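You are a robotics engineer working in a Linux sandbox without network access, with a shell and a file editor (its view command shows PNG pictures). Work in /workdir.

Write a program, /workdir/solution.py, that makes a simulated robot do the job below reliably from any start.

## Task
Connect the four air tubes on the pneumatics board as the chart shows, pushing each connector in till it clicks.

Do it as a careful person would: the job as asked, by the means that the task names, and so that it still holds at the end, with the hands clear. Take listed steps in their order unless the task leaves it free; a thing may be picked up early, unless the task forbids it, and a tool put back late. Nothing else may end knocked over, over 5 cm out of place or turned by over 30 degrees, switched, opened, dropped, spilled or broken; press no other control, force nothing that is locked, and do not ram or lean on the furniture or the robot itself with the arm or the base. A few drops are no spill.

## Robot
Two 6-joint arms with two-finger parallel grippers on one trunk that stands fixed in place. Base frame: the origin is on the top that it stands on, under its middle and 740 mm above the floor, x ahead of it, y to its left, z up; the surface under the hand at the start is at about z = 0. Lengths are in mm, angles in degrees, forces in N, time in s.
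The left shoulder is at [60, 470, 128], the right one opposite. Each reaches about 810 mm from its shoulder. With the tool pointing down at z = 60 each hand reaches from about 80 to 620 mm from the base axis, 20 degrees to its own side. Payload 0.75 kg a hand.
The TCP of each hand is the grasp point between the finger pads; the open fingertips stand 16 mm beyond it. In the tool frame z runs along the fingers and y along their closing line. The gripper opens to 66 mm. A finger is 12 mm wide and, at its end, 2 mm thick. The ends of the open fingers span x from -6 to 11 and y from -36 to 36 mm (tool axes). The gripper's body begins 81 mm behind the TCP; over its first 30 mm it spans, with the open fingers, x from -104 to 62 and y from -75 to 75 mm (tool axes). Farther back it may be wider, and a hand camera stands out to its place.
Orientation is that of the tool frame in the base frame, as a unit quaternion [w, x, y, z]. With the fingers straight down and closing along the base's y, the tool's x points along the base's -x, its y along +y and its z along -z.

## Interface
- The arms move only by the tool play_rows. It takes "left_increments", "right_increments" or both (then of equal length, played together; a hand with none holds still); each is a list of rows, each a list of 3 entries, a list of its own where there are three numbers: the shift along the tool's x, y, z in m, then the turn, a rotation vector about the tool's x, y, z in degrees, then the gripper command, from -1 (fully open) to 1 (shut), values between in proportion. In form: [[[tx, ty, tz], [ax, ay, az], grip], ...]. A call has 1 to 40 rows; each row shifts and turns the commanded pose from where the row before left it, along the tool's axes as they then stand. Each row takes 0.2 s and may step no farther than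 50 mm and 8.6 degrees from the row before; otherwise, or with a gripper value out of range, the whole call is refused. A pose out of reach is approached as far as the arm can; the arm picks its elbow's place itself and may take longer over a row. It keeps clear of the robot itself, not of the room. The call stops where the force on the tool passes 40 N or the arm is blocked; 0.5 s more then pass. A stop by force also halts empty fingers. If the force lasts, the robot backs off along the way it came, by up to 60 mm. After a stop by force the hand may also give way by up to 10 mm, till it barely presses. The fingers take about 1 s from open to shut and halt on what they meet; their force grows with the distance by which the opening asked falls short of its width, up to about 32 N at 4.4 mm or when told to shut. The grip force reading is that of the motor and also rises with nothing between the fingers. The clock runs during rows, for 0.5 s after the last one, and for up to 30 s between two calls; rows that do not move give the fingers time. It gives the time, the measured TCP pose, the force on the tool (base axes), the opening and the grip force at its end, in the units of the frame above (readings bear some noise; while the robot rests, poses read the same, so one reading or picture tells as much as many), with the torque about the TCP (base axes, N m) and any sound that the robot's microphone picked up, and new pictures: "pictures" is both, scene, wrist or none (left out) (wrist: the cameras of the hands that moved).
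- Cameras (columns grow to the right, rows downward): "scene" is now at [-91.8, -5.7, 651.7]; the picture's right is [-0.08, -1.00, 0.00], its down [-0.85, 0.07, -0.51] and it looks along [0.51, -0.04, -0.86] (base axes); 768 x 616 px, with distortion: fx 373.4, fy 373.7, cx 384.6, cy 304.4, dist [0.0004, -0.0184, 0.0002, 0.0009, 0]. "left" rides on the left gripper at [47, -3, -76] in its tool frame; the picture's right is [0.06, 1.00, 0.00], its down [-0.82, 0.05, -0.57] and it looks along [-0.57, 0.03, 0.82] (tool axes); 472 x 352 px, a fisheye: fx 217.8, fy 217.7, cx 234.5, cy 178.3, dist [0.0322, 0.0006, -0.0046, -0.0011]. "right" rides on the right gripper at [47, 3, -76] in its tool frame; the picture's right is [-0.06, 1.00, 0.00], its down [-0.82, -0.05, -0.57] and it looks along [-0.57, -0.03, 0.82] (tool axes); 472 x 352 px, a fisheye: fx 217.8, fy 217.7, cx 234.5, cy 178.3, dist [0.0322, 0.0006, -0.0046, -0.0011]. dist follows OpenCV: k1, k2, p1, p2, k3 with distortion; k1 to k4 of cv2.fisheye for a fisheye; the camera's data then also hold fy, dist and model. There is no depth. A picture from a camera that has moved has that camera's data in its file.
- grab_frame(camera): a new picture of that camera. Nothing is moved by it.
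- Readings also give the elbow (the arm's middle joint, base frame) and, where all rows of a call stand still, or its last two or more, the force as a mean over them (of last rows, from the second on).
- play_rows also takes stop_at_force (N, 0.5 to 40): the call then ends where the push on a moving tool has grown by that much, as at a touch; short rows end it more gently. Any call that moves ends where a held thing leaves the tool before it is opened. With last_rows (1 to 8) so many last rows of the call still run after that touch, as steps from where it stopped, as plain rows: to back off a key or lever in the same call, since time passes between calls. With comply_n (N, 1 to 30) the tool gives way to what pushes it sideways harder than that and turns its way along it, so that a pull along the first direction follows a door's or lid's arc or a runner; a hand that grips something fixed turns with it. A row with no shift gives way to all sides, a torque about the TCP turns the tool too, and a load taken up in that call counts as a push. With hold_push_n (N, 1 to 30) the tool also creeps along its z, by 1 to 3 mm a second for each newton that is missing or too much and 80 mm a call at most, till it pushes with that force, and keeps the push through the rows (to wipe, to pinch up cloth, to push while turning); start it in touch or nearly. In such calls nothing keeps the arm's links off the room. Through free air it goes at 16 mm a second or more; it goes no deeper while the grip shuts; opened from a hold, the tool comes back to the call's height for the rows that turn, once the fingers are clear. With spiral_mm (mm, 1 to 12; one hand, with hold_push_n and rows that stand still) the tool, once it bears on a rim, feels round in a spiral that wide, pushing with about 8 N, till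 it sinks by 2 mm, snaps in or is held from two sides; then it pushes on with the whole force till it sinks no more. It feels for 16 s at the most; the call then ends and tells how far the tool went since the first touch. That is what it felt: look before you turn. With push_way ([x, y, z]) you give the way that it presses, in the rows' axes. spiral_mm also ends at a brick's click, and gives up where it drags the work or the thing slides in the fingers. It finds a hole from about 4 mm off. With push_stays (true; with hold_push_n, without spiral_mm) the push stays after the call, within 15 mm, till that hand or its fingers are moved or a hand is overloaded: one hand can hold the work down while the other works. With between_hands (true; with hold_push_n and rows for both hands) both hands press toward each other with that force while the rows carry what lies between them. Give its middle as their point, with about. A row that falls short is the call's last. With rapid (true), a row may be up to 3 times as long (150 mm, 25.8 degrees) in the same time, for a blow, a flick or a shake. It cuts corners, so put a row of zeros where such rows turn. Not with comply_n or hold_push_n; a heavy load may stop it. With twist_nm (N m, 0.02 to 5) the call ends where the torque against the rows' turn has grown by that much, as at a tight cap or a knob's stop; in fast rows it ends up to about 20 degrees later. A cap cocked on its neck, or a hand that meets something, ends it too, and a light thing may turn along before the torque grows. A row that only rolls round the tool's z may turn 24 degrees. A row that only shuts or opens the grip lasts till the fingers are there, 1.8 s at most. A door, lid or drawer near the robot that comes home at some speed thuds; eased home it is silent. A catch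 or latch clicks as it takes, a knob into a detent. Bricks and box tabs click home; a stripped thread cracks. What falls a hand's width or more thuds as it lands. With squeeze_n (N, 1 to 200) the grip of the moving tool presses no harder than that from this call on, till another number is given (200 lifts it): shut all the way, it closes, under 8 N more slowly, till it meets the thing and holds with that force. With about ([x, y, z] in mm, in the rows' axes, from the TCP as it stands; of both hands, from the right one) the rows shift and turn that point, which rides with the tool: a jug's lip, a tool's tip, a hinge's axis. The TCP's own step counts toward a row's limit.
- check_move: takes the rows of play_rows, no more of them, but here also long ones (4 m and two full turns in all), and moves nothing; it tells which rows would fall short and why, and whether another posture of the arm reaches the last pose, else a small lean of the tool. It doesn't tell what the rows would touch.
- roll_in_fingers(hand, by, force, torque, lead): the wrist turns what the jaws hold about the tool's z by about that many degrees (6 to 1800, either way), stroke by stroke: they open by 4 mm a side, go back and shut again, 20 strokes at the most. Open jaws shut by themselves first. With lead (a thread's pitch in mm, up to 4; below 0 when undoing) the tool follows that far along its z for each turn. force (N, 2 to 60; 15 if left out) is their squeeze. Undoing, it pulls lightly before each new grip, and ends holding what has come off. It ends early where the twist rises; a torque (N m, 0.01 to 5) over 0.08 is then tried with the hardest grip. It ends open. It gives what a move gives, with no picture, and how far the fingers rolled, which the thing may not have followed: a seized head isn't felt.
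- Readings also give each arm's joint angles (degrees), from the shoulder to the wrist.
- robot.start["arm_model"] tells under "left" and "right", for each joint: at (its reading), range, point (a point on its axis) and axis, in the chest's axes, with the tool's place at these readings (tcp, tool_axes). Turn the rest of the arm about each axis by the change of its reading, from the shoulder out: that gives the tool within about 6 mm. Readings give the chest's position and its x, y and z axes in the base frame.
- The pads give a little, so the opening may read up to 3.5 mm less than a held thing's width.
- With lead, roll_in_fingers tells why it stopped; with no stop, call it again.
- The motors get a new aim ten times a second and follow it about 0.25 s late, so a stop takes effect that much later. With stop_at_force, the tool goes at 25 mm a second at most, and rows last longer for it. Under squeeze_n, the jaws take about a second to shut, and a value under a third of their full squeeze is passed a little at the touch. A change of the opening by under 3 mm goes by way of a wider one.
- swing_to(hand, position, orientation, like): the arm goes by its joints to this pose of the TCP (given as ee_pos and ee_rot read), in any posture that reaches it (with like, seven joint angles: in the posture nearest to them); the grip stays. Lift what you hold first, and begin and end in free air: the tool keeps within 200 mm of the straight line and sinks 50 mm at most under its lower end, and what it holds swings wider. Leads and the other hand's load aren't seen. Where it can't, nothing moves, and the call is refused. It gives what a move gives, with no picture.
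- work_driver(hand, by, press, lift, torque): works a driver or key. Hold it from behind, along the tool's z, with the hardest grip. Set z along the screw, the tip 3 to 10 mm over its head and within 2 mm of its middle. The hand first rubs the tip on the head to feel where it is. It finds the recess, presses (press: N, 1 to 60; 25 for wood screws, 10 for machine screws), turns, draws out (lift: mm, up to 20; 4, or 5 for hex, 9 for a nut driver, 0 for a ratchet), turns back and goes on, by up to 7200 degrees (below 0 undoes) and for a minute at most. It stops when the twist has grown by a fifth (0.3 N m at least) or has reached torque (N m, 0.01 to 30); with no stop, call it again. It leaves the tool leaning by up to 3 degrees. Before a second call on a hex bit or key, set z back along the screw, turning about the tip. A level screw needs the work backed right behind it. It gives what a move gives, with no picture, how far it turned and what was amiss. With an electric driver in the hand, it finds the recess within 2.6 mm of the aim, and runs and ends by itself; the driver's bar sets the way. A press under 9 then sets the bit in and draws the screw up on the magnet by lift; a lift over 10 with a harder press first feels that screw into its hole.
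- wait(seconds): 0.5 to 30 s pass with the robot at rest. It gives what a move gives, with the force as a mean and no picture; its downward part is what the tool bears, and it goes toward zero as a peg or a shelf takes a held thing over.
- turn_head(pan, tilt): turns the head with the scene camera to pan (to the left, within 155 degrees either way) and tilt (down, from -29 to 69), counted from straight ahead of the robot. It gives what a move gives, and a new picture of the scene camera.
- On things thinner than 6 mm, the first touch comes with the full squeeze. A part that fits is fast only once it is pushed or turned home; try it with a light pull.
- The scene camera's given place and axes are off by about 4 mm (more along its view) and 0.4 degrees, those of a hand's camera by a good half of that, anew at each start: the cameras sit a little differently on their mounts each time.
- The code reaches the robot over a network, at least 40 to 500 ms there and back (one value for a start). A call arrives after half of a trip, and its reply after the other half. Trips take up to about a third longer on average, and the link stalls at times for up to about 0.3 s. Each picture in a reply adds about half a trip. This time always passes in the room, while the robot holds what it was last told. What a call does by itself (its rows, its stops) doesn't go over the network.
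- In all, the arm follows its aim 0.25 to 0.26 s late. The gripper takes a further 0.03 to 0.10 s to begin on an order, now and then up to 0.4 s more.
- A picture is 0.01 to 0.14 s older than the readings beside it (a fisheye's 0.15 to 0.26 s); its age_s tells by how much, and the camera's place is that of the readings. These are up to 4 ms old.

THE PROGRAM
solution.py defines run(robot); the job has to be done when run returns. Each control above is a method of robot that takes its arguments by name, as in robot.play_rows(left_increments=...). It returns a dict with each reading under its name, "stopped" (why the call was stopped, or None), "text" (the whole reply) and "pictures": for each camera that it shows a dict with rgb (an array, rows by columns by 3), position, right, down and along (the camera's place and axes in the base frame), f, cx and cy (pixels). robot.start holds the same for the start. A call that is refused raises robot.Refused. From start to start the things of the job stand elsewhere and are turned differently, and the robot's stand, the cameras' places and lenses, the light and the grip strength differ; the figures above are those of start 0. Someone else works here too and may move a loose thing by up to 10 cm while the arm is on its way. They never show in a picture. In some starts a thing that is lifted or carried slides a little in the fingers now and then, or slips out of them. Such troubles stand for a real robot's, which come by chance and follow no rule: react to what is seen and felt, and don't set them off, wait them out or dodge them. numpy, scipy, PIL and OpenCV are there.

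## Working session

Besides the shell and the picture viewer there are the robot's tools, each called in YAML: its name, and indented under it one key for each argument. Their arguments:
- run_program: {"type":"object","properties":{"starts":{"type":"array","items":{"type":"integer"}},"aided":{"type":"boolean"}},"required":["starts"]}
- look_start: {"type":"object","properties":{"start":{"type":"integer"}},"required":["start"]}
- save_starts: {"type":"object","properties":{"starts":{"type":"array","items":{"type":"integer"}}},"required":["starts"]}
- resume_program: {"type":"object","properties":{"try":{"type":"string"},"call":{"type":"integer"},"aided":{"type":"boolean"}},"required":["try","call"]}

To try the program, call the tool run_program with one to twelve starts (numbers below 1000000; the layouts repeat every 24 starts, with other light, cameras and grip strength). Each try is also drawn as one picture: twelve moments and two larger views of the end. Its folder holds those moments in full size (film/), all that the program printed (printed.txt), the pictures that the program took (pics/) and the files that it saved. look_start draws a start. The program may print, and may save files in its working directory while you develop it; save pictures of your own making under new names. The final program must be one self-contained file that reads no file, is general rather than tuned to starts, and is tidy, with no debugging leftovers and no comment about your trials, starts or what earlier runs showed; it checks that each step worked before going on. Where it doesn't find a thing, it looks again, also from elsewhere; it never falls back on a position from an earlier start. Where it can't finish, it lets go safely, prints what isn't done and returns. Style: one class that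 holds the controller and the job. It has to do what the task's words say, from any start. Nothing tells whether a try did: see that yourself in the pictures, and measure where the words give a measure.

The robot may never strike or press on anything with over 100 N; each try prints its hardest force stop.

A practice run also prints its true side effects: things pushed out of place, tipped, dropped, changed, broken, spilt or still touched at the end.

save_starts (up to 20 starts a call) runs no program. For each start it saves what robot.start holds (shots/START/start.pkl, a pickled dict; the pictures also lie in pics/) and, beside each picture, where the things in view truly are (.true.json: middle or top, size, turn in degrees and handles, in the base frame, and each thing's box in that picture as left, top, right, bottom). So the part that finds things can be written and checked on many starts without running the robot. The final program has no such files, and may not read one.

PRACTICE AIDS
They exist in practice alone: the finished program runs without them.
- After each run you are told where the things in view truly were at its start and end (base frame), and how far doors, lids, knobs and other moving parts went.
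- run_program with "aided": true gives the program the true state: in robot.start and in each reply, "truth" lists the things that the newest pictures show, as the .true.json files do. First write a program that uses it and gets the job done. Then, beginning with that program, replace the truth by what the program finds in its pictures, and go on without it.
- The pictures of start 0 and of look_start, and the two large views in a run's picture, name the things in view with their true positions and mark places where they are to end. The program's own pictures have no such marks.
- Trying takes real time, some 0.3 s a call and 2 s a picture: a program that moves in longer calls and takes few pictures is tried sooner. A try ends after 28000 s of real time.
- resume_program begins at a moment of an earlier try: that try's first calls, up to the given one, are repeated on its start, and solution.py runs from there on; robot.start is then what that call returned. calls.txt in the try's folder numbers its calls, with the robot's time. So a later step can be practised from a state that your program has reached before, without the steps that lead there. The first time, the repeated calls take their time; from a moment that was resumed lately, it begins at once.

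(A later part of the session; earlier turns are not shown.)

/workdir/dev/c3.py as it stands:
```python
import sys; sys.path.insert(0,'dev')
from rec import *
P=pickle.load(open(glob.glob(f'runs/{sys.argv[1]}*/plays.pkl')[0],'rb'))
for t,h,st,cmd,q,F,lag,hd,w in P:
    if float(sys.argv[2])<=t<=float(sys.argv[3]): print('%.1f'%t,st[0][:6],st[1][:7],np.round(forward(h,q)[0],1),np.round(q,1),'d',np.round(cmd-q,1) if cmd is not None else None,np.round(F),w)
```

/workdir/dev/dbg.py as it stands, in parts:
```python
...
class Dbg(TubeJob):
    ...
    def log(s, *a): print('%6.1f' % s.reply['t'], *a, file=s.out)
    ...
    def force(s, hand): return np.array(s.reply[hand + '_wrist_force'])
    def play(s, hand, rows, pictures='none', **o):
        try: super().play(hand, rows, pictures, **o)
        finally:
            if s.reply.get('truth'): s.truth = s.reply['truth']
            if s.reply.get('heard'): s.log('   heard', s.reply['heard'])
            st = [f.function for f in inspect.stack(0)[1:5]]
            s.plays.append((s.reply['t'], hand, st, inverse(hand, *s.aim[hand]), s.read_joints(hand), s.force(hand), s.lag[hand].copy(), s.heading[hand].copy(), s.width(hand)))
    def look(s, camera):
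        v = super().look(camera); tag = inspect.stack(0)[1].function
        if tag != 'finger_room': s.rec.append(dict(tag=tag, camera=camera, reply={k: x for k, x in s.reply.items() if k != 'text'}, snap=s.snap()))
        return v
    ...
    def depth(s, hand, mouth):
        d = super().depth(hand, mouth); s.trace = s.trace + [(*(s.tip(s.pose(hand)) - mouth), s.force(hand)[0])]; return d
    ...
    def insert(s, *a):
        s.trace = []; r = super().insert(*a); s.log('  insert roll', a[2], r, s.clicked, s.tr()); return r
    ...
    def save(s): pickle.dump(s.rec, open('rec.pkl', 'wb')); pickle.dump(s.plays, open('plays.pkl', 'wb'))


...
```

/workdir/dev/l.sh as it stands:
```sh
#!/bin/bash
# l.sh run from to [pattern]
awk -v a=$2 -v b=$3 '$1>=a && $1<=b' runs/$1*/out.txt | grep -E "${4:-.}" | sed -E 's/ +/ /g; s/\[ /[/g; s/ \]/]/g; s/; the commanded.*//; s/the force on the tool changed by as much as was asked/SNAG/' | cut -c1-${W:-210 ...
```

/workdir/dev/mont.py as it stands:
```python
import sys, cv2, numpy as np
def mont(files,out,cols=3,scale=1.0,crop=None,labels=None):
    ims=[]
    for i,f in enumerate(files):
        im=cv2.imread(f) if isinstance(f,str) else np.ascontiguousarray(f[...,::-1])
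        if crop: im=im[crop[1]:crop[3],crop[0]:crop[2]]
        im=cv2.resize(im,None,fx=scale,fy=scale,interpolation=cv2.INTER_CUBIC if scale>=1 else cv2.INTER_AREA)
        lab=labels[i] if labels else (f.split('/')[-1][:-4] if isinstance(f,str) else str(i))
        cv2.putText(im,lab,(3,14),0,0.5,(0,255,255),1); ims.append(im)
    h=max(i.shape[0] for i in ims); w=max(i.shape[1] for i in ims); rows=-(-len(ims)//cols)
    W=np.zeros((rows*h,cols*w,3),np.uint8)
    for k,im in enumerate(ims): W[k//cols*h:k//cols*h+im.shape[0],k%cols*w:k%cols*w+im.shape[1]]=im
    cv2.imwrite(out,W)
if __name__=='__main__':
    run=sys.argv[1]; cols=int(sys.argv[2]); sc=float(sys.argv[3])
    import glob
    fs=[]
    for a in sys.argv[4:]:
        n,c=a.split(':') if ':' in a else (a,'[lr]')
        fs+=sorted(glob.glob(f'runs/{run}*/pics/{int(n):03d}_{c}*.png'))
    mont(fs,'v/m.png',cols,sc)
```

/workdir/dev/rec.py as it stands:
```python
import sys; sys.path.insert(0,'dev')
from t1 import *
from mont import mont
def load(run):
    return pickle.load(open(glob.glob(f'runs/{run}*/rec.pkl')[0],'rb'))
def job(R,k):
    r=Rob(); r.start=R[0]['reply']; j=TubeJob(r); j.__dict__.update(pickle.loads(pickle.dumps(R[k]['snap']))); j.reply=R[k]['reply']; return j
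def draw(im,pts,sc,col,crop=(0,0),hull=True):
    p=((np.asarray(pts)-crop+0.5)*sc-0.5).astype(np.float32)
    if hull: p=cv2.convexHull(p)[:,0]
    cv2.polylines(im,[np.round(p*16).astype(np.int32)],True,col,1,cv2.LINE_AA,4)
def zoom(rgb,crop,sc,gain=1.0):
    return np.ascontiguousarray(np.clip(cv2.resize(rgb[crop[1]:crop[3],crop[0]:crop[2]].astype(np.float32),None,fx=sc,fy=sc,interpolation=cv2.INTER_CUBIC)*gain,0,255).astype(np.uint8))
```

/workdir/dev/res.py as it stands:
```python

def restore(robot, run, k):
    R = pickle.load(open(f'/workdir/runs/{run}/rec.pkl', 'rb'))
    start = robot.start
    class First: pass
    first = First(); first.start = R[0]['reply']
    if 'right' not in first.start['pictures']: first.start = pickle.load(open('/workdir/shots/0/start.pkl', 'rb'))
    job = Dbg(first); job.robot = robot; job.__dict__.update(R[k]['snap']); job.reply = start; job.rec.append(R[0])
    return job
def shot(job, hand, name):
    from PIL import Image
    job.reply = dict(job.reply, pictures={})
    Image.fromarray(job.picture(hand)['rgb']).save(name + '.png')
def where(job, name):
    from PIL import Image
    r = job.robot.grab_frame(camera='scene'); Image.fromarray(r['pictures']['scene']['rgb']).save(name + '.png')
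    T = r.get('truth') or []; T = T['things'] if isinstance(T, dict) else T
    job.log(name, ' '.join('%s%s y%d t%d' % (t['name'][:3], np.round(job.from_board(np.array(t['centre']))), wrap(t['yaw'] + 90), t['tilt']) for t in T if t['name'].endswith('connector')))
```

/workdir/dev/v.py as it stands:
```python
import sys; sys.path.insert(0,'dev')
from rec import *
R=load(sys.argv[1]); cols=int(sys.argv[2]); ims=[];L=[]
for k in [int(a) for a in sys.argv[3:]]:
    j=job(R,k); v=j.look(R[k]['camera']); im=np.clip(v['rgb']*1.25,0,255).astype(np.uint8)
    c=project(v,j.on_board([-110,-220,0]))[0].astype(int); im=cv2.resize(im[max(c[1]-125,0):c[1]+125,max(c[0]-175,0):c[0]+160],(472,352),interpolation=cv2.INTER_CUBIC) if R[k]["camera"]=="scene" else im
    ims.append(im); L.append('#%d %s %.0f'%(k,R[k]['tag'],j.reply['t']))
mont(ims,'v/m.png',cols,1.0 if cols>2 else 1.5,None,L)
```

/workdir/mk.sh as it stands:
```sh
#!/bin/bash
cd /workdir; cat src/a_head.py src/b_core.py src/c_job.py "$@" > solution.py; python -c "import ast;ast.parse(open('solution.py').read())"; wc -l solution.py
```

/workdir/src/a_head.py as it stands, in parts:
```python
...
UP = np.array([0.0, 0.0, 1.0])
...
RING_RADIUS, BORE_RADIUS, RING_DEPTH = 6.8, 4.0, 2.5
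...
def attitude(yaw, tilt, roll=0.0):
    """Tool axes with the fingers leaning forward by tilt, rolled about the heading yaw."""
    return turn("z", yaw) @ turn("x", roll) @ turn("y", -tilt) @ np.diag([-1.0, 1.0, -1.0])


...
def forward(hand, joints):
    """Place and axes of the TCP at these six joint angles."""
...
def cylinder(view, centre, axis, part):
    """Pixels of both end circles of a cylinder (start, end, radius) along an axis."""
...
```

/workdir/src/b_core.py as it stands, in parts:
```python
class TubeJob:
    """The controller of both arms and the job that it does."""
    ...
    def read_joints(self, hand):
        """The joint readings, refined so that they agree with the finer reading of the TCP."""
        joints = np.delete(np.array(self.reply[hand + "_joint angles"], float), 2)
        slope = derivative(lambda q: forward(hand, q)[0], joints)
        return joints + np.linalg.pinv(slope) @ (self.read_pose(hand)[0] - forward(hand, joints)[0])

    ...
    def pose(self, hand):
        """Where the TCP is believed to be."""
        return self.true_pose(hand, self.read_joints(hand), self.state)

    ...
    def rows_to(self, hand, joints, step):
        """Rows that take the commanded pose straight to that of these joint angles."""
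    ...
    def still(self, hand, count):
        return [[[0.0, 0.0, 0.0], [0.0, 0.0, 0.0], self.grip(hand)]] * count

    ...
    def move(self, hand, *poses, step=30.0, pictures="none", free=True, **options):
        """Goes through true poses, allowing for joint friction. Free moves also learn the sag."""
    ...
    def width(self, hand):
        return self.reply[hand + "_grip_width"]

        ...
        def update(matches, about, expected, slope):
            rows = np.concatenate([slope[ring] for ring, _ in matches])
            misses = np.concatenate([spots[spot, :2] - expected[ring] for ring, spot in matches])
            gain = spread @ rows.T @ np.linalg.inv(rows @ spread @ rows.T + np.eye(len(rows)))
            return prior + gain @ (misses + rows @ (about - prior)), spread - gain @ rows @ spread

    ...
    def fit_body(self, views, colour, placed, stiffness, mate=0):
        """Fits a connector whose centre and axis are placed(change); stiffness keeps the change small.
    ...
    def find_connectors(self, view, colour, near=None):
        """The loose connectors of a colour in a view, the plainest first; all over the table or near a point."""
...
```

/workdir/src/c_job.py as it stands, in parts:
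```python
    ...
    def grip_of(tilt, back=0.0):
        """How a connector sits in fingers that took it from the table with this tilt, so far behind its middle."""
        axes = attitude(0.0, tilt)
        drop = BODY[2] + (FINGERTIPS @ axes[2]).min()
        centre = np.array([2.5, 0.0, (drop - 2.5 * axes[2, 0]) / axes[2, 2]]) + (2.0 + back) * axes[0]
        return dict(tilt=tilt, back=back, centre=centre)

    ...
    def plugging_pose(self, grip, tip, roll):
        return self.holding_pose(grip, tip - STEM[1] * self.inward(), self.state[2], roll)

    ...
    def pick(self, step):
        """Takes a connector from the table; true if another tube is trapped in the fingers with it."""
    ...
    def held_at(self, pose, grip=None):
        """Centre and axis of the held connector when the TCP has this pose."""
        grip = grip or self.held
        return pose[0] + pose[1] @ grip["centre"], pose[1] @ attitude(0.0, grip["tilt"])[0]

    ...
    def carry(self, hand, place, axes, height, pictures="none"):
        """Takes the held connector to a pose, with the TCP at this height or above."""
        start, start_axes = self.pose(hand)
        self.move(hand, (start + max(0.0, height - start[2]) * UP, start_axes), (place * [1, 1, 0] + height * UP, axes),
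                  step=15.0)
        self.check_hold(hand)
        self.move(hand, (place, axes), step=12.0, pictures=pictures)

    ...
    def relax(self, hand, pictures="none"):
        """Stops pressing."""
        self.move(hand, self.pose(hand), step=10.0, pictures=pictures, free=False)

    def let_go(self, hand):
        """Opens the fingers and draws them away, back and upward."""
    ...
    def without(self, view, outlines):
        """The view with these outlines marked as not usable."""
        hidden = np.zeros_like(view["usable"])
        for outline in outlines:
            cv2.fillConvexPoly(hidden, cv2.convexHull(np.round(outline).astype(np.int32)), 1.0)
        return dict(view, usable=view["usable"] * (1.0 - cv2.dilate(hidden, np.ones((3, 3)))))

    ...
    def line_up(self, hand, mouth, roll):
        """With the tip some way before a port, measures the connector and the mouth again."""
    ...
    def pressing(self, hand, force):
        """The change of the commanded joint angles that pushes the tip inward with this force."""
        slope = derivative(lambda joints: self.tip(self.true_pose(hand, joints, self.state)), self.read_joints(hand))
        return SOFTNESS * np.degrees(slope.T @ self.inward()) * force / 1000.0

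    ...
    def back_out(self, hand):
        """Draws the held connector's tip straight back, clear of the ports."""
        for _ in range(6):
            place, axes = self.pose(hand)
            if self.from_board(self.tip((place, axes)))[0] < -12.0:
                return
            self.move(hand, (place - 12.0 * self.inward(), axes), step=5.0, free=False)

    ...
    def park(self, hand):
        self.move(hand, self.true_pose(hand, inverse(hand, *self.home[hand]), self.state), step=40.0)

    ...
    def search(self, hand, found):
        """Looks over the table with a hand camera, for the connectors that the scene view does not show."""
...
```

```bash
cd /workdir && python - <<'E'
import glob,re
import numpy as np
rows=[]
for d in sorted(glob.glob('runs/0*_*')):
    if d[5:8] not in('019','020','027'): continue
    L=open(d+'/out.txt').read().split('\n'); last=''
    for i,l in enumerate(L):
        if ' insert ' in l or ' home ' in l: last=l
        m=re.search(r'pull (\S+?)\((\S+?)\)\S* (\S+?)\((\S+?)\)',l)
        if m:
            rows.append((float(m[1])-float(m[3]),d[5:],l.split()[0],float(m[1]),float(m[4]),'H' if ' home ' in last else '', L[i-1].split()[-1], ' '.join(re.sub(r'\[.*?\]','',last).split()[-3:])))
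rows.sort(reverse=True)
for r in rows[:14]: print('%.1f'%r[0],*r[1:])
print(np.percentile([r[0] for r in rows],[10,50,75,90]),len(rows))
E
python dev/v.py 027_start52 3 79 80 82 89 90 91
```

```text
3.7 027_start58 431.8 18.6 -9.0 H G 2.9(7) 3.3(14) 5.3(14)
3.4 020_start45 667.7 13.9 -10.0 H A 2.0(10) 2.4(12) 4.4(11)
3.3 027_start66 433.7 10.8 -8.0 H P1 3.9(16) 5.8(16) 8.7(20)
3.3 020_start38 476.2 10.8 -8.0 H A 3.7(21) 4.5(23) 8.1(22)
3.2 027_start48 462.8 10.7 -7.0 H A 2.9(16) 4.2(15) 4.6(19)
3.2 020_start38 393.9 12.6 -10.0 H 4 3.0(9) 3.8(13) 7.2(14)
2.9 020_start28 322.4 13.6 -10.0 H B 4.2(16) 5.8(17) 6.7(24)
2.8 020_start28 1051.6 16.3 -12.0 H 1 5.3(15) 7.4(14) 8.5(18)
2.8 019_start22 480.0 16.6 -11.0 H B 2.9(16) 3.4(18) 4.3(21)
2.6 027_start52 825.5 13.1 -7.0  P2 7.9(14) 9.0(17) 12.4(21)
2.6 027_start52 316.4 17.2 -10.0 H B 3.8(20) 5.0(21) 7.8(22)
1.9 020_start32 719.5 11.5 -11.0  P2 6.8(18) 7.3(18) 11.4(12)
1.6 019_start4 354.5 11.0 -8.0  1 6.0(13) 6.2(17) 10.5(15)
1.5 019_start22 593.1 13.5 -6.0  P2 8.7(17) 9.6(20) 13.4(17)
[0.   0.2  0.6  1.48] 133
```

View /workdir/v/m.png

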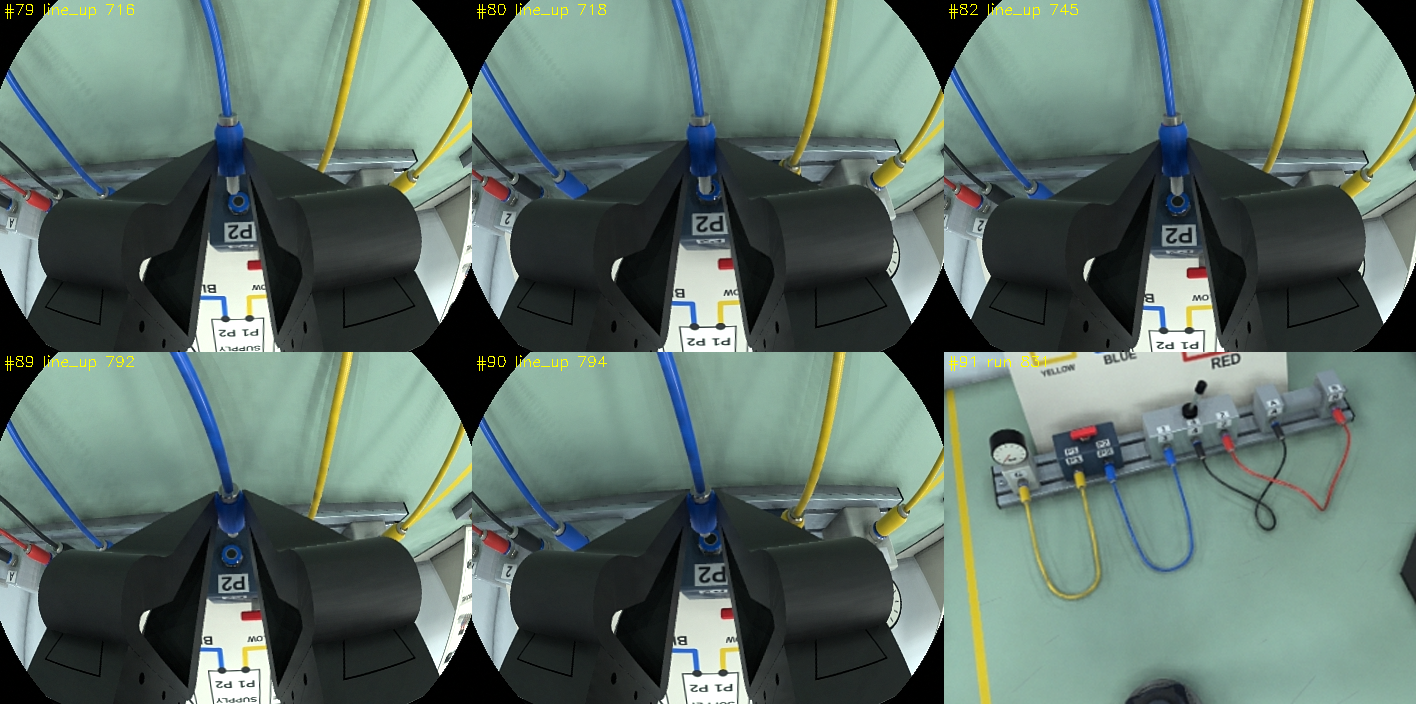

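```bash
cd /workdir && awk '$2>808 && $2<827' runs/027_start52/calls.txt; python dev/c3.py 027_start52 808 824 | cut -c1-200
cat > dev/x1.py <<'E'
def run(robot):
    job = restore(robot, '027_start52', 90); hand = 'right'
    job.aim[hand] = forward(hand, [p for p in pickle.load(open('/workdir/runs/027_start52/plays.pkl', 'rb')) if p[0] <= robot.start['t'] + 0.01][-1][3])
    mouth = job.mouth('P2')
    def blue(name):
        r = job.robot.grab_frame(camera='scene'); T = r['truth']; T = T['things'] if isinstance(T, dict) else T
        job.log(name, '%.1f' % job.depth(hand, mouth), job.force(hand), job.width(hand), [(t['centre'], t['tilt'], t['yaw']) for t in T if t['name'] == 'blue connector'])
    blue('snap')
    job.relax(hand); blue('relax')
    for f in (5, 8, 11, 14, 17):
        job.play(hand, job.rows_to(hand, job.read_joints(hand) + job.lag[hand] + job.pressing(hand, -f), 4.0) + job.still(hand, 2))
        blue('pull%d' % f)
    job.save()
E
./mk.sh dev/dbg.py dev/res.py dev/x1.py
```

```text
543 808.2 s play_rows
544 809.5 s play_rows
545 810.4 s play_rows
546 811.7 s play_rows
547 813.0 s play_rows
548 814.3 s play_rows
549 816.5 s play_rows
550 819.9 s play_rows
551 821.8 s play_rows
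552 823.0 s play_rows
553 825.5 s play_rows
808.2 pushes insert [341.4 -15.2  57. ] [ 68.5  32.9  80.4 -33.8  59.3  83.2] d [-2.  -0.3 -0.9 -0.5 -0.2 -0. ] [-10. -12.  -1.] 10.7
809.5 pushes insert [344.5 -15.3  56.7] [ 68.3  33.2  80.  -33.9  59.2  82.8] d [-2.6 -0.5 -0.7 -0.7 -0.3  0.4] [-11.  -8.  -2.] 10.7
810.4 pushes insert [345.  -15.3  56.8] [ 68.2  33.2  80.  -33.9  59.3  82.7] d [-2.9 -0.3 -1.  -0.7 -0.4  0.1] [-13. -12.  -2.] 10.7
811.7 pushes insert [346.1 -15.3  56.8] [ 68.1  33.3  79.9 -33.9  59.2  82.7] d [-3.7 -0.3 -1.  -1.  -0.3  0. ] [-14.  -9.   0.] 10.7
813.0 pushes insert [347.2 -15.4  56.9] [ 68.   33.3  79.8 -33.9  59.1  82.6] d [-4.5 -0.3 -1.2 -1.3 -0.3 -0. ] [-17.  -9.  -1.] 10.7
814.3 pushes insert [350.6 -15.3  56.9] [ 67.6  33.5  79.5 -33.8  59.   82.3] d [-5.1 -0.4 -1.  -1.7 -0.2  0.1] [-21. -11.  -3.] 10.7
816.5 move relax [350.8 -15.2  56.8] [ 67.6  33.6  79.3 -33.7  59.1  82.3] d [ 0.1 -0.2 -0.5  0.5 -0.5  0.2] [-1. -0.  3.] 10.7
819.9 secure secure [348.2 -15.2  56.7] [ 67.9  33.6  79.3 -33.8  59.6  82.5] d [ 3.8 -0.4  0.1  2.2 -0.5  0.1] [ 7. -7. -0.] 10.7
821.8 move relax [348.  -15.1  56.8] [ 67.9  33.7  79.1 -33.6  59.8  82.5] d [ 0.1 -0.2 -0.5  0.3 -0.5  0.2] [-2. -0.  3.] 10.7
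823.0 set_op let_go [348.7 -14.2  56.9] [ 67.8  33.7  79.1 -33.7  59.5  82.5] d [ 0.1 -0.2 -0.5  0.5 -0.2  0.2] [-1. -2.  2.] 25.0
1506 solution.py
```

resume_program:
  try: "027_start52"
  call: 548
  aided: true

```text
start 52: the program ran to its end; ended at 823 s after 13 calls; force stops 0; side effects: none; picture: runs/028_start52/film.png
truly, at the start (base frame, mm): yellow air tube middle [144.0, -118.0, 3.0]; yellow connector middle [240.0, -72.0, 7.0], turned -79.0 degrees; yellow connector middle [250.0, -125.0, 7.0], turned -79.0 degrees; blue air tube middle [173.0, 78.0, 4.0]; blue connector middle [277.0, 93.0, 7.0], turned -97.0 degrees; blue connector middle [274.0, 38.0, 6.0], turned -100.0 degrees; black air tube middle [193.0, -263.0, 3.0]; black connector middle [277.0, -199.0, 7.0], turned -67.0 degrees; black connector middle [298.0, -248.0, 7.0], turned -67.0 degrees; red air tube middle [232.0, 26.0, 3.0]; red connector middle [337.0, 32.0, 7.0], turned -103.0 degrees; red connector middle [330.0, -22.0, 7.0], turned -101.0 degrees; exhaust silencer middle [370.0, 334.0, 32.0], turned -90.0 degrees; solenoid coil middle [291.0, 352.0, 14.0], turned -90.0 degrees; seal plate middle [170.0, 446.0, 12.0], turned -90.0 degrees; seal plate middle [170.0, 508.0, 12.0], turned -90.0 degrees
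truly, at the end (base frame, mm): yellow air tube middle [244.0, 51.0, 15.0]; yellow connector middle [335.0, 88.0, 6.0], turned -94.0 degrees; yellow connector middle [357.0, 25.0, 40.0], turned -90.0 degrees; blue air tube middle [134.0, 16.0, 3.0]; blue connector middle [219.0, 77.0, 6.0], turned -73.0 degrees; blue connector middle [251.0, -7.0, 7.0], turned -93.0 degrees; black air tube middle [344.0, -359.0, 7.0]; black connector middle [367.0, -284.0, 7.0], turned -3.0 degrees; black connector middle [361.0, -259.0, 6.0], turned -17.0 degrees; red air tube middle [281.0, -271.0, 14.0]; red connector middle [321.0, -394.0, 8.0], turned -156.0 degrees; red connector middle [365.0, -200.0, 42.0], turned -90.0 degrees; circuit chart middle [549.0, -130.0, 133.0], turned -90.0 degrees; exhaust silencer middle [370.0, 282.0, 32.0], turned -90.0 degrees; solenoid coil middle [291.0, 290.0, 14.0], turned -90.0 degrees; silencer stand middle [370.0, 308.0, 8.0], turned -90.0 degrees
```

```bash
cd /workdir && sed -E 's/ +/ /g' runs/028_start52/out.txt | cut -c1-220; cat runs/028_start52/printed.txt
```

```text
 810.2 snap 34.2 [-17.2 -13.4 2.2] 0.1 [([219.0, 77.0, 6.0], 90, -73.0), ([251.0, -7.0, 7.0], 90, -93.0)]
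 811.6 relax 34.2 [-19.4 -17.2 3.1] 0.1 [([219.0, 77.0, 6.0], 90, -73.0), ([251.0, -7.0, 7.0], 90, -93.0)]
 813.9 pull5 34.2 [ -8.2 -10.4 0.5] 0.1 [([219.0, 77.0, 6.0], 90, -73.0), ([251.0, -7.0, 7.0], 90, -93.0)]
 815.9 pull8 34.2 [ -6.5 -11.9 0.1] 0.1 [([219.0, 77.0, 6.0], 90, -73.0), ([251.0, -7.0, 7.0], 90, -93.0)]
 817.8 pull11 31.6 [-3.3 -8.7 1.1] 0.1 [([219.0, 77.0, 6.0], 90, -73.0), ([251.0, -7.0, 7.0], 90, -93.0)]
 820.0 pull14 19.3 [-2.4 -3.8 1. ] 0.1 [([219.0, 77.0, 6.0], 90, -73.0), ([251.0, -7.0, 7.0], 90, -93.0)]
 822.7 pull17 -1.3 [ 0. -1.5 1.5] 0.1 [([219.0, 77.0, 6.0], 90, -73.0), ([251.0, -7.0, 7.0], 90, -93.0)]
```

```bash
cd /workdir && cat > dev/x1.py <<'E'
def run(robot):
    job = restore(robot, '020_start28', 7); hand = 'right'
    view = job.look('scene'); c = min(job.find_connectors(view, 'black')[:2], key=lambda c: -c['centre'][1])
    job.pick(dict(c, hand=hand, grip=job.grip_of(30.0), port='A'))
    def tr(mouth):
        r = job.robot.grab_frame(camera='scene'); T = r['truth']; T = T['things'] if isinstance(T, dict) else T
        return '%.1f(%d)=%s' % (job.depth(hand, mouth), job.force(hand)[0], [t['centre'][0] for t in T if t['name'] == 'black connector' and t['centre'][2] > 25])
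    for port in ('P2', '4', 'P2'):
        mouth, inward, roll = job.mouth(port), job.inward(), 0.0
        job.carry(hand, *job.plugging_pose(job.held, mouth - 36.0 * inward, roll), 90.0, pictures="wrist")
        for k in range(3):
            mouth = job.line_up(hand, mouth, roll)
            if job.insert(hand, mouth + 1.5 * UP, roll, 4.0): break
            job.back_out(hand); job.move(hand, job.plugging_pose(job.held, mouth - 32.0 * inward, roll), step=8.0, pictures="wrist")
        o = [tr(mouth)]; job.relax(hand); o.append(tr(mouth)); q = job.read_joints(hand)
        for f in (5, 8, 11, 14, 17, 20, 23):
            job.play(hand, job.rows_to(hand, job.read_joints(hand) + job.lag[hand] + job.pressing(hand, -f), 4.0) + job.still(hand, 2))
            o.append('f%d:' % f + tr(mouth))
            if job.depth(hand, mouth) < 0: break
        job.log('PULL', port, job.clicked, *o)
        job.back_out(hand)
    job.let_go(hand); job.park(hand)
    job.save()
E
./mk.sh dev/dbg.py dev/res.py dev/x1.py
```

```text
1516 solution.py
```

resume_program:
  try: "020_start28"
  call: 8
  aided: true

```text
start 28: the program ran to its end; ended at 224 s after 161 calls; force stops 0; side effects: none; picture: runs/029_start28/film.png
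truly, at the start (base frame, mm): yellow air tube middle [144.0, -118.0, 3.0]; yellow connector middle [240.0, -72.0, 7.0], turned -79.0 degrees; yellow connector middle [250.0, -125.0, 7.0], turned -79.0 degrees; blue air tube middle [173.0, 78.0, 4.0]; blue connector middle [277.0, 93.0, 7.0], turned -97.0 degrees; blue connector middle [274.0, 38.0, 6.0], turned -100.0 degrees; black air tube middle [193.0, -263.0, 3.0]; black connector middle [277.0, -199.0, 7.0], turned -67.0 degrees; black connector middle [298.0, -248.0, 7.0], turned -67.0 degrees; red air tube middle [232.0, 26.0, 3.0]; red connector middle [337.0, 32.0, 7.0], turned -103.0 degrees; red connector middle [330.0, -22.0, 7.0], turned -101.0 degrees; valve terminal leaflet middle [536.0, 570.0, 133.0], turned -90.0 degrees; exhaust silencer middle [370.0, 334.0, 32.0], turned -90.0 degrees; solenoid coil middle [291.0, 352.0, 14.0], turned -90.0 degrees; exhaust silencer middle [370.0, 282.0, 32.0], turned -90.0 degrees
truly, at the end (base frame, mm): yellow air tube middle [144.0, -118.0, 3.0]; yellow connector middle [240.0, -72.0, 7.0], turned -79.0 degrees; yellow connector middle [250.0, -124.0, 7.0], turned -80.0 degrees; blue air tube middle [173.0, 78.0, 4.0]; blue connector middle [277.0, 93.0, 7.0], turned -97.0 degrees; blue connector middle [274.0, 38.0, 6.0], turned -100.0 degrees; black air tube middle [218.0, -101.0, 5.0]; black connector middle [305.0, 6.0, 7.0], turned -55.0 degrees; black connector middle [302.0, -216.0, 6.0], turned -136.0 degrees; red air tube middle [232.0, 26.0, 3.0]; red connector middle [337.0, 32.0, 7.0], turned -103.0 degrees; red connector middle [330.0, -22.0, 7.0], turned -101.0 degrees; valve terminal leaflet middle [536.0, 570.0, 133.0], turned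 -90.0 degrees; exhaust silencer middle [370.0, 334.0, 32.0], turned -90.0 degrees; exhaust silencer middle [370.0, 282.0, 32.0], turned -90.0 degrees; solenoid coil middle [291.0, 352.0, 14.0], turned -90.0 degrees
```

```bash
cd /workdir && grep -E "PULL|heard|insert" runs/029_start28/out.txt | sed -E 's/ +/ /g; s/\.0\]/]/g' | cut -c1-330; cat runs/029_start28/printed.txt
```

```text
 76.2 heard snap
 76.2 insert roll 0.0 True True -5.3(6) -3.7(5) -3.0(5)[0.0,-0.7] -1.2(6) -1.1(4) -0.8(2) -0.6(5)[0.9,-0.4] 1.3(4) 3.3(4) 3.6(3) 3.7(6)[0.3,-0.3] 3.7(9) 3.7(11) 3.7(11) 5.3(6)[0.4,-0.4] 5.5(9) 5.9(10) 8.9(14)
 91.6 heard pop
 91.6 PULL P2 True 8.9(-14)=[364] 9.5(-4)=[364] f5:9.6(1)=[364] f8:9.6(4)=[364] f11:9.6(9)=[364] f14:9.5(11)=[364] f17:7.3(12)=[362] f20:-54.6(0)=[300]
 113.9 insert roll 0.0 False False -6.9(5) -4.7(6)[1.7,0.4] -4.7(6) -4.6(6) -4.6(6) -4.6(6)[1.9,0.3] -4.6(11) -4.5(13) -4.5(15)
 139.9 heard snap
 139.9 insert roll 0.0 True True -5.6(2) -3.9(2) -3.4(6)[-0.6,-0.2] -2.6(5) -1.7(6) -1.5(8) -1.5(8)[0.1,-0.4] -0.3(7) -0.1(8) 2.0(7) 2.4(8)[-0.1,-0.1] 3.4(13) 4.2(16) 4.9(18) 7.8(18)[-0.2,-0.1]
 153.4 heard pop
 153.4 PULL 4 True 7.8(-18)=[364] 8.3(-2)=[364] f5:8.3(5)=[364] f8:8.4(8)=[364] f11:8.2(10)=[364] f14:7.9(13)=[364] f17:6.9(13)=[362] f20:-28.5(0)=[326]
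 174.2 insert roll 0.0 False False -6.5(6) -5.2(6) -5.0(6)[0.5,0] -5.0(9) -5.0(9) -5.0(7) -5.0(15)[1.1,-0.4] -4.9(12)
 200.5 heard snap
 200.5 insert roll 0.0 True True -5.6(3) -4.7(6) -3.8(7)[-1.0,-1.5] -3.2(4) -3.0(6) -2.9(6) -2.9(6)[0.0,-2] -0.7(6) -0.3(11) 2.2(9) 3.0(13)[0.2,-0.3] 3.9(12) 4.5(16) 9.0(19)
 214.2 heard pop
 214.2 PULL P2 True 9.0(-18)=[365] 9.1(-6)=[365] f5:9.2(3)=[365] f8:9.2(7)=[365] f11:9.1(9)=[365] f14:7.6(13)=[363] f17:-49.5(-1)=[307]
```

```bash
cd /workdir && cat dev/rec.py | head -40; cat > dev/t14.py <<'E'
import sys; sys.path.insert(0,'dev')
from rec import *
import re
for run in sys.argv[1:]:
  for d in sorted(glob.glob(f'runs/{run}*')):
    R=pickle.load(open(d+'/rec.pkl','rb')); out=[]
    for l in open(d+'/out.txt'):
        m=re.search(r'#(\d+) held .* t(\d+) TRUE.* t(\d+)',l)
        if not m: continue
        k=int(m[1]); r=R[k]; j=TubeJob.__new__(TubeJob); j.__dict__.update(r['snap']); j.reply=r['reply']; hand=r['camera']
        view=j.look(hand); pose=j.pose(hand); mouth=j.mouth(j.held['port'])
        view = j.without(view, [cylinder(view, mouth, j.inward(), (0.0, 5.0, RING_RADIUS + 1.0))])
        res=[]
        for lean in (0,-24,24):
            def grip(g): return dict(j.held, centre=j.held["centre"] + g[:3] @ attitude(0.0, j.held["tilt"]), tilt=j.held["tilt"] + lean + 4.0 * g[3])
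            g,sc,_=j.fit_body([view], j.held["colour"], lambda g: j.held_at(pose, grip(g)), np.array([2.5,5,2.5,4.0]))
            a=j.held_at(pose,grip(g))[1]; res.append((sc,90+np.degrees(np.arcsin(a[2]))))
        if abs(int(m[3])-res[0][1])>8 or max(res[1][0],res[2][0])>res[0][0]-0.02:
            out.append('#%d %s T%s '%(k,j.held['colour'][:3],m[3])+' '.join('%.2f/%d'%x for x in res))
    print(d[5:],' | '.join(out))
E
python dev/t14.py 027 020
```

```text
import sys; sys.path.insert(0,'dev')
from t1 import *
from mont import mont
def load(run):
    return pickle.load(open(glob.glob(f'runs/{run}*/rec.pkl')[0],'rb'))
def job(R,k):
    r=Rob(); r.start=R[0]['reply']; j=TubeJob(r); j.__dict__.update(pickle.loads(pickle.dumps(R[k]['snap']))); j.reply=R[k]['reply']; return j
def draw(im,pts,sc,col,crop=(0,0),hull=True):
    p=((np.asarray(pts)-crop+0.5)*sc-0.5).astype(np.float32)
    if hull: p=cv2.convexHull(p)[:,0]
    cv2.polylines(im,[np.round(p*16).astype(np.int32)],True,col,1,cv2.LINE_AA,4)
def zoom(rgb,crop,sc,gain=1.0):
    return np.ascontiguousarray(np.clip(cv2.resize(rgb[crop[1]:crop[3],crop[0]:crop[2]].astype(np.float32),None,fx=sc,fy=sc,interpolation=cv2.INTER_CUBIC)*gain,0,255).astype(np.uint8))
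027_start48 #56 bla T84 0.45/89 0.22/113 0.45/69
027_start52 #79 blu T119 0.61/92 0.85/114 0.26/71 | #82 blu T118 0.67/93 0.92/115 0.29/69
027_start58 #48 bla T92 0.78/92 0.80/113 0.37/72
027_start66 #40 yel T112 0.71/92 0.92/113 0.33/68 | #43 yel T109 0.78/92 0.92/112 0.39/68 | #46 yel T105 0.82/92 0.90/112 0.47/69 | #49 yel T103 0.85/92 0.89/113 0.52/69 | #52 yel T100 0.88/92 0.88/113 0.55/69 | #54 yel T97 0.90/90 0.89/113 0.67/68
020_start27 
020_start28 #101 blu T79 0.44/89 0.29/113 0.47/71 | #109 blu T80 0.17/88 0.09/113 0.34/68 | #119 blu T81 0.73/89 0.23/109 0.31/67
020_start30 #52 bla T105 0.62/92 0.85/114 0.17/71 | #55 bla T102 0.68/92 0.88/114 0.24/71 | #76 blu T111 0.66/93 0.92/114 0.20/71
020_start32 
020_start34 
020_start37 
020_start38 #42 bla T79 0.61/90 0.43/113 0.54/72 | #45 bla T79 0.66/88 0.48/113 0.50/71 | #48 bla T80 0.65/88 0.46/113 0.50/72 | #64 bla T83 0.52/89 0.34/113 0.52/69
020_start45 #65 bla T91 0.77/90 0.79/112 0.63/68 | #68 bla T90 0.81/90 0.83/112 0.66/69 | #70 bla T84 0.80/90 0.92/113 0.64/67 | #82 bla T85 0.69/90 0.67/113 0.51/68 | #84 bla T81 0.38/89 0.24/114 0.49/64
```

```bash
cd /workdir && cat > dev/t14.py <<'E'
import sys; sys.path.insert(0,'dev')
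from rec import *
import re
D=[]
for run in sys.argv[1:]:
  for d in sorted(glob.glob(f'runs/{run}*')):
    R=pickle.load(open(d+'/rec.pkl','rb')); out=[]
    for l in open(d+'/out.txt'):
        m=re.search(r'#(\d+) held .* t(\d+) TRUE.* t(\d+)',l)
        if not m: continue
        k=int(m[1]); r=R[k]; j=TubeJob.__new__(TubeJob); j.__dict__.update(r['snap']); j.reply=r['reply']; hand=r['camera']
        if r['tag']!='line_up': continue
        view=j.look(hand); pose=j.pose(hand); mouth=j.mouth(j.held['port'])
        view = j.without(view, [cylinder(view, mouth, j.inward(), (0.0, 5.0, RING_RADIUS + 1.0))])
        res=[]
        for lean,st in ((0,4),(0,2),(0,1),(0,0.5),(-12,4),(-24,4),(12,4)):
            def grip(g): return dict(j.held, centre=j.held["centre"] + g[:3] @ attitude(0.0, j.held["tilt"]), tilt=j.held["tilt"] + lean + 4.0 * g[3])
            g,sc,_=j.fit_body([view], j.held["colour"], lambda g: j.held_at(pose, grip(g)), np.array([2.5,5,2.5,st]))
            a=j.held_at(pose,grip(g))[1]; res.append((sc,90+np.degrees(np.arcsin(a[2]))))
        D.append((d[5:],k,j.held['colour'],int(m[3]),np.array(res)))
pickle.dump(D,open('dev/held.pkl','wb'))
E
python dev/t14.py 027 020 019; python - <<'E'
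import pickle,numpy as np
np.set_printoptions(precision=1,suppress=True,linewidth=200)
D=pickle.load(open('/workdir/dev/held.pkl','rb'))
for c in ('yellow','blue','red','black'):
    S=[d for d in D if d[2]==c]; T=np.array([d[3] for d in S]); X=np.array([d[4] for d in S])
    n=abs(T-89)<6
    print(c,len(S),n.sum(),' | '.join('%.1f±%.1f'%((X[n,v,1]-T[n]).mean(),(X[n,v,1]-T[n]).std()) for v in range(4)),'gain12 %.2f max %.2f'%((X[n,4,0]-X[n,0,0]).mean(),(X[n,4,0]-X[n,0,0]).max()),'gain24 max %.2f'%(X[n,5,0]-X[n,0,0]).max())
    for t,x in zip(T[~n],X[~n]): print('    T',t,np.round(x[:4,1]),'sc %.2f %+.2f %+.2f %+.2f'%(x[0,0],*(x[4:,0]-x[0,0])))
E
```

```text
yellow 41 36 1.9±1.4 | 1.8±1.5 | 1.8±1.8 | 1.8±2.0 gain12 -0.08 max 0.00 gain24 max -0.06
    T 112 [ 93.  99. 107. 113.] sc 0.71 +0.14 +0.21 -0.17
    T 109 [ 93.  98. 106. 108.] sc 0.78 +0.12 +0.14 -0.17
    T 105 [ 92.  97. 103. 105.] sc 0.82 +0.10 +0.09 -0.15
    T 103 [ 92.  97. 101. 102.] sc 0.85 +0.08 +0.03 -0.15
    T 100 [ 92.  96.  99. 100.] sc 0.88 +0.06 +0.00 -0.14
blue 38 32 -0.3±1.1 | -0.6±1.2 | -0.8±1.3 | -1.0±1.4 gain12 -0.09 max -0.01 gain24 max -0.12
    T 119 [ 93.  98. 109. 131.] sc 0.61 +0.13 +0.24 -0.18
    T 118 [ 93. 100. 114. 123.] sc 0.67 +0.13 +0.26 -0.22
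    T 79 [90. 87. 82. 78.] sc 0.44 -0.08 -0.16 +0.13
    T 80 [88. 84. 77. 74.] sc 0.17 -0.07 -0.08 +0.20
    T 82 [88. 84. 82. 82.] sc 0.64 -0.18 -0.28 +0.06
    T 111 [ 94. 101. 111. 114.] sc 0.66 +0.17 +0.27 -0.19
red 34 34 0.5±1.1 | 0.5±1.2 | 0.5±1.3 | 0.6±1.4 gain12 -0.08 max -0.00 gain24 max -0.07
black 42 36 3.3±1.6 | 5.0±1.7 | 6.7±1.7 | 7.6±2.4 gain12 -0.02 max 0.05 gain24 max 0.10
    T 105 [ 93.  99. 110. 120.] sc 0.62 +0.12 +0.23 -0.20
    T 102 [ 93.  99. 109. 115.] sc 0.68 +0.11 +0.20 -0.18
    T 79 [90. 89. 88. 88.] sc 0.61 -0.10 -0.19 +0.07
    T 79 [88. 87. 86. 86.] sc 0.66 -0.15 -0.19 +0.01
    T 80 [88. 87. 87. 87.] sc 0.65 -0.16 -0.19 -0.00
    T 81 [89. 88. 88. 88.] sc 0.68 -0.16 -0.18 -0.02
```

```bash
cd /workdir && W=150 dev/l.sh 027_start58 0 250 "PLAN|spot|crowd|NOTE"; W=150 dev/l.sh 027_start58 671 780 "PLAN|spot|crowd|NOTE|heard"; python dev/v.py 027_start58 4 $(grep PLAN runs/027_start58/out.txt | sed -E 's/.*#([0-9]+) PLAN.*/\1/' | head -12)
```

```text
 31.7 #8 PLAN red [376.5 -39.] yaw -25 sc 0.99 clut 0.32 cost 6.9 2 left 38.0 ASIDE yelblaredblu 
 58.3 crowding 0.005
 58.3 spot [212.5 33.6 6.5]
 82.9 NOTE red connector laid down at a better place
 88.4 #13 PLAN red [243.6 68.1] yaw 32 sc 0.99 clut 0.32 cost 7.4 2 left 30.0 ASIDE yelblaredblu 
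 112.8 crowding 0.003
 112.8 spot [212.5 33.6 6.5]
 135.3 NOTE red connector laid down at a better place
 140.8 #18 PLAN red [241.4 63.6] yaw 31 sc 0.99 clut 0.28 cost 8.8 2 left 30.0 ASIDE yelblaredblu 
 166.6 crowding 0.013
 166.6 spot [212.7 18.6 6.5]
 189.0 NOTE red connector laid down at a better place
 194.5 #23 PLAN red [246.4 50.2] yaw 24 sc 0.99 clut 0.29 cost 10.3 2 left 30.0 ASIDE yelblaredblu 
 219.3 crowding 0.009
 219.3 spot [212.7 18.6 6.5]
 241.4 NOTE red connector laid down at a better place
 246.9 #28 PLAN yellow [350.6 -236.6] yaw 18 sc 0.97 clut 0.00 cost 6.7 P1 right 30.0 yelblaredblu L[262. 94.]
 671.2 NOTE red connector clicked into port 2
 675.5 #64 PLAN red [273.7 -327.9] yaw -88 sc 1.00 clut 0.44 cost 2.0 B right 22.0 redblu 
 698.7 NOTE the right arm stopped: stopped in row 7 (right hand): the held thing left the tool
 710.0 #68 PLAN red [258.2 -331.5] yaw -105 sc 0.99 clut 0.32 cost 4.1 B right 14.0 redblu 
 732.9 crowding 0.001
 766.8 heard snap
 775.7 NOTE red connector clicked into port B
 779.5 #75 PLAN blue [247.7 -110.] yaw 8 sc 0.99 clut 0.00 cost 2.1 1 right 30.0 blu L[205. -70.]
```

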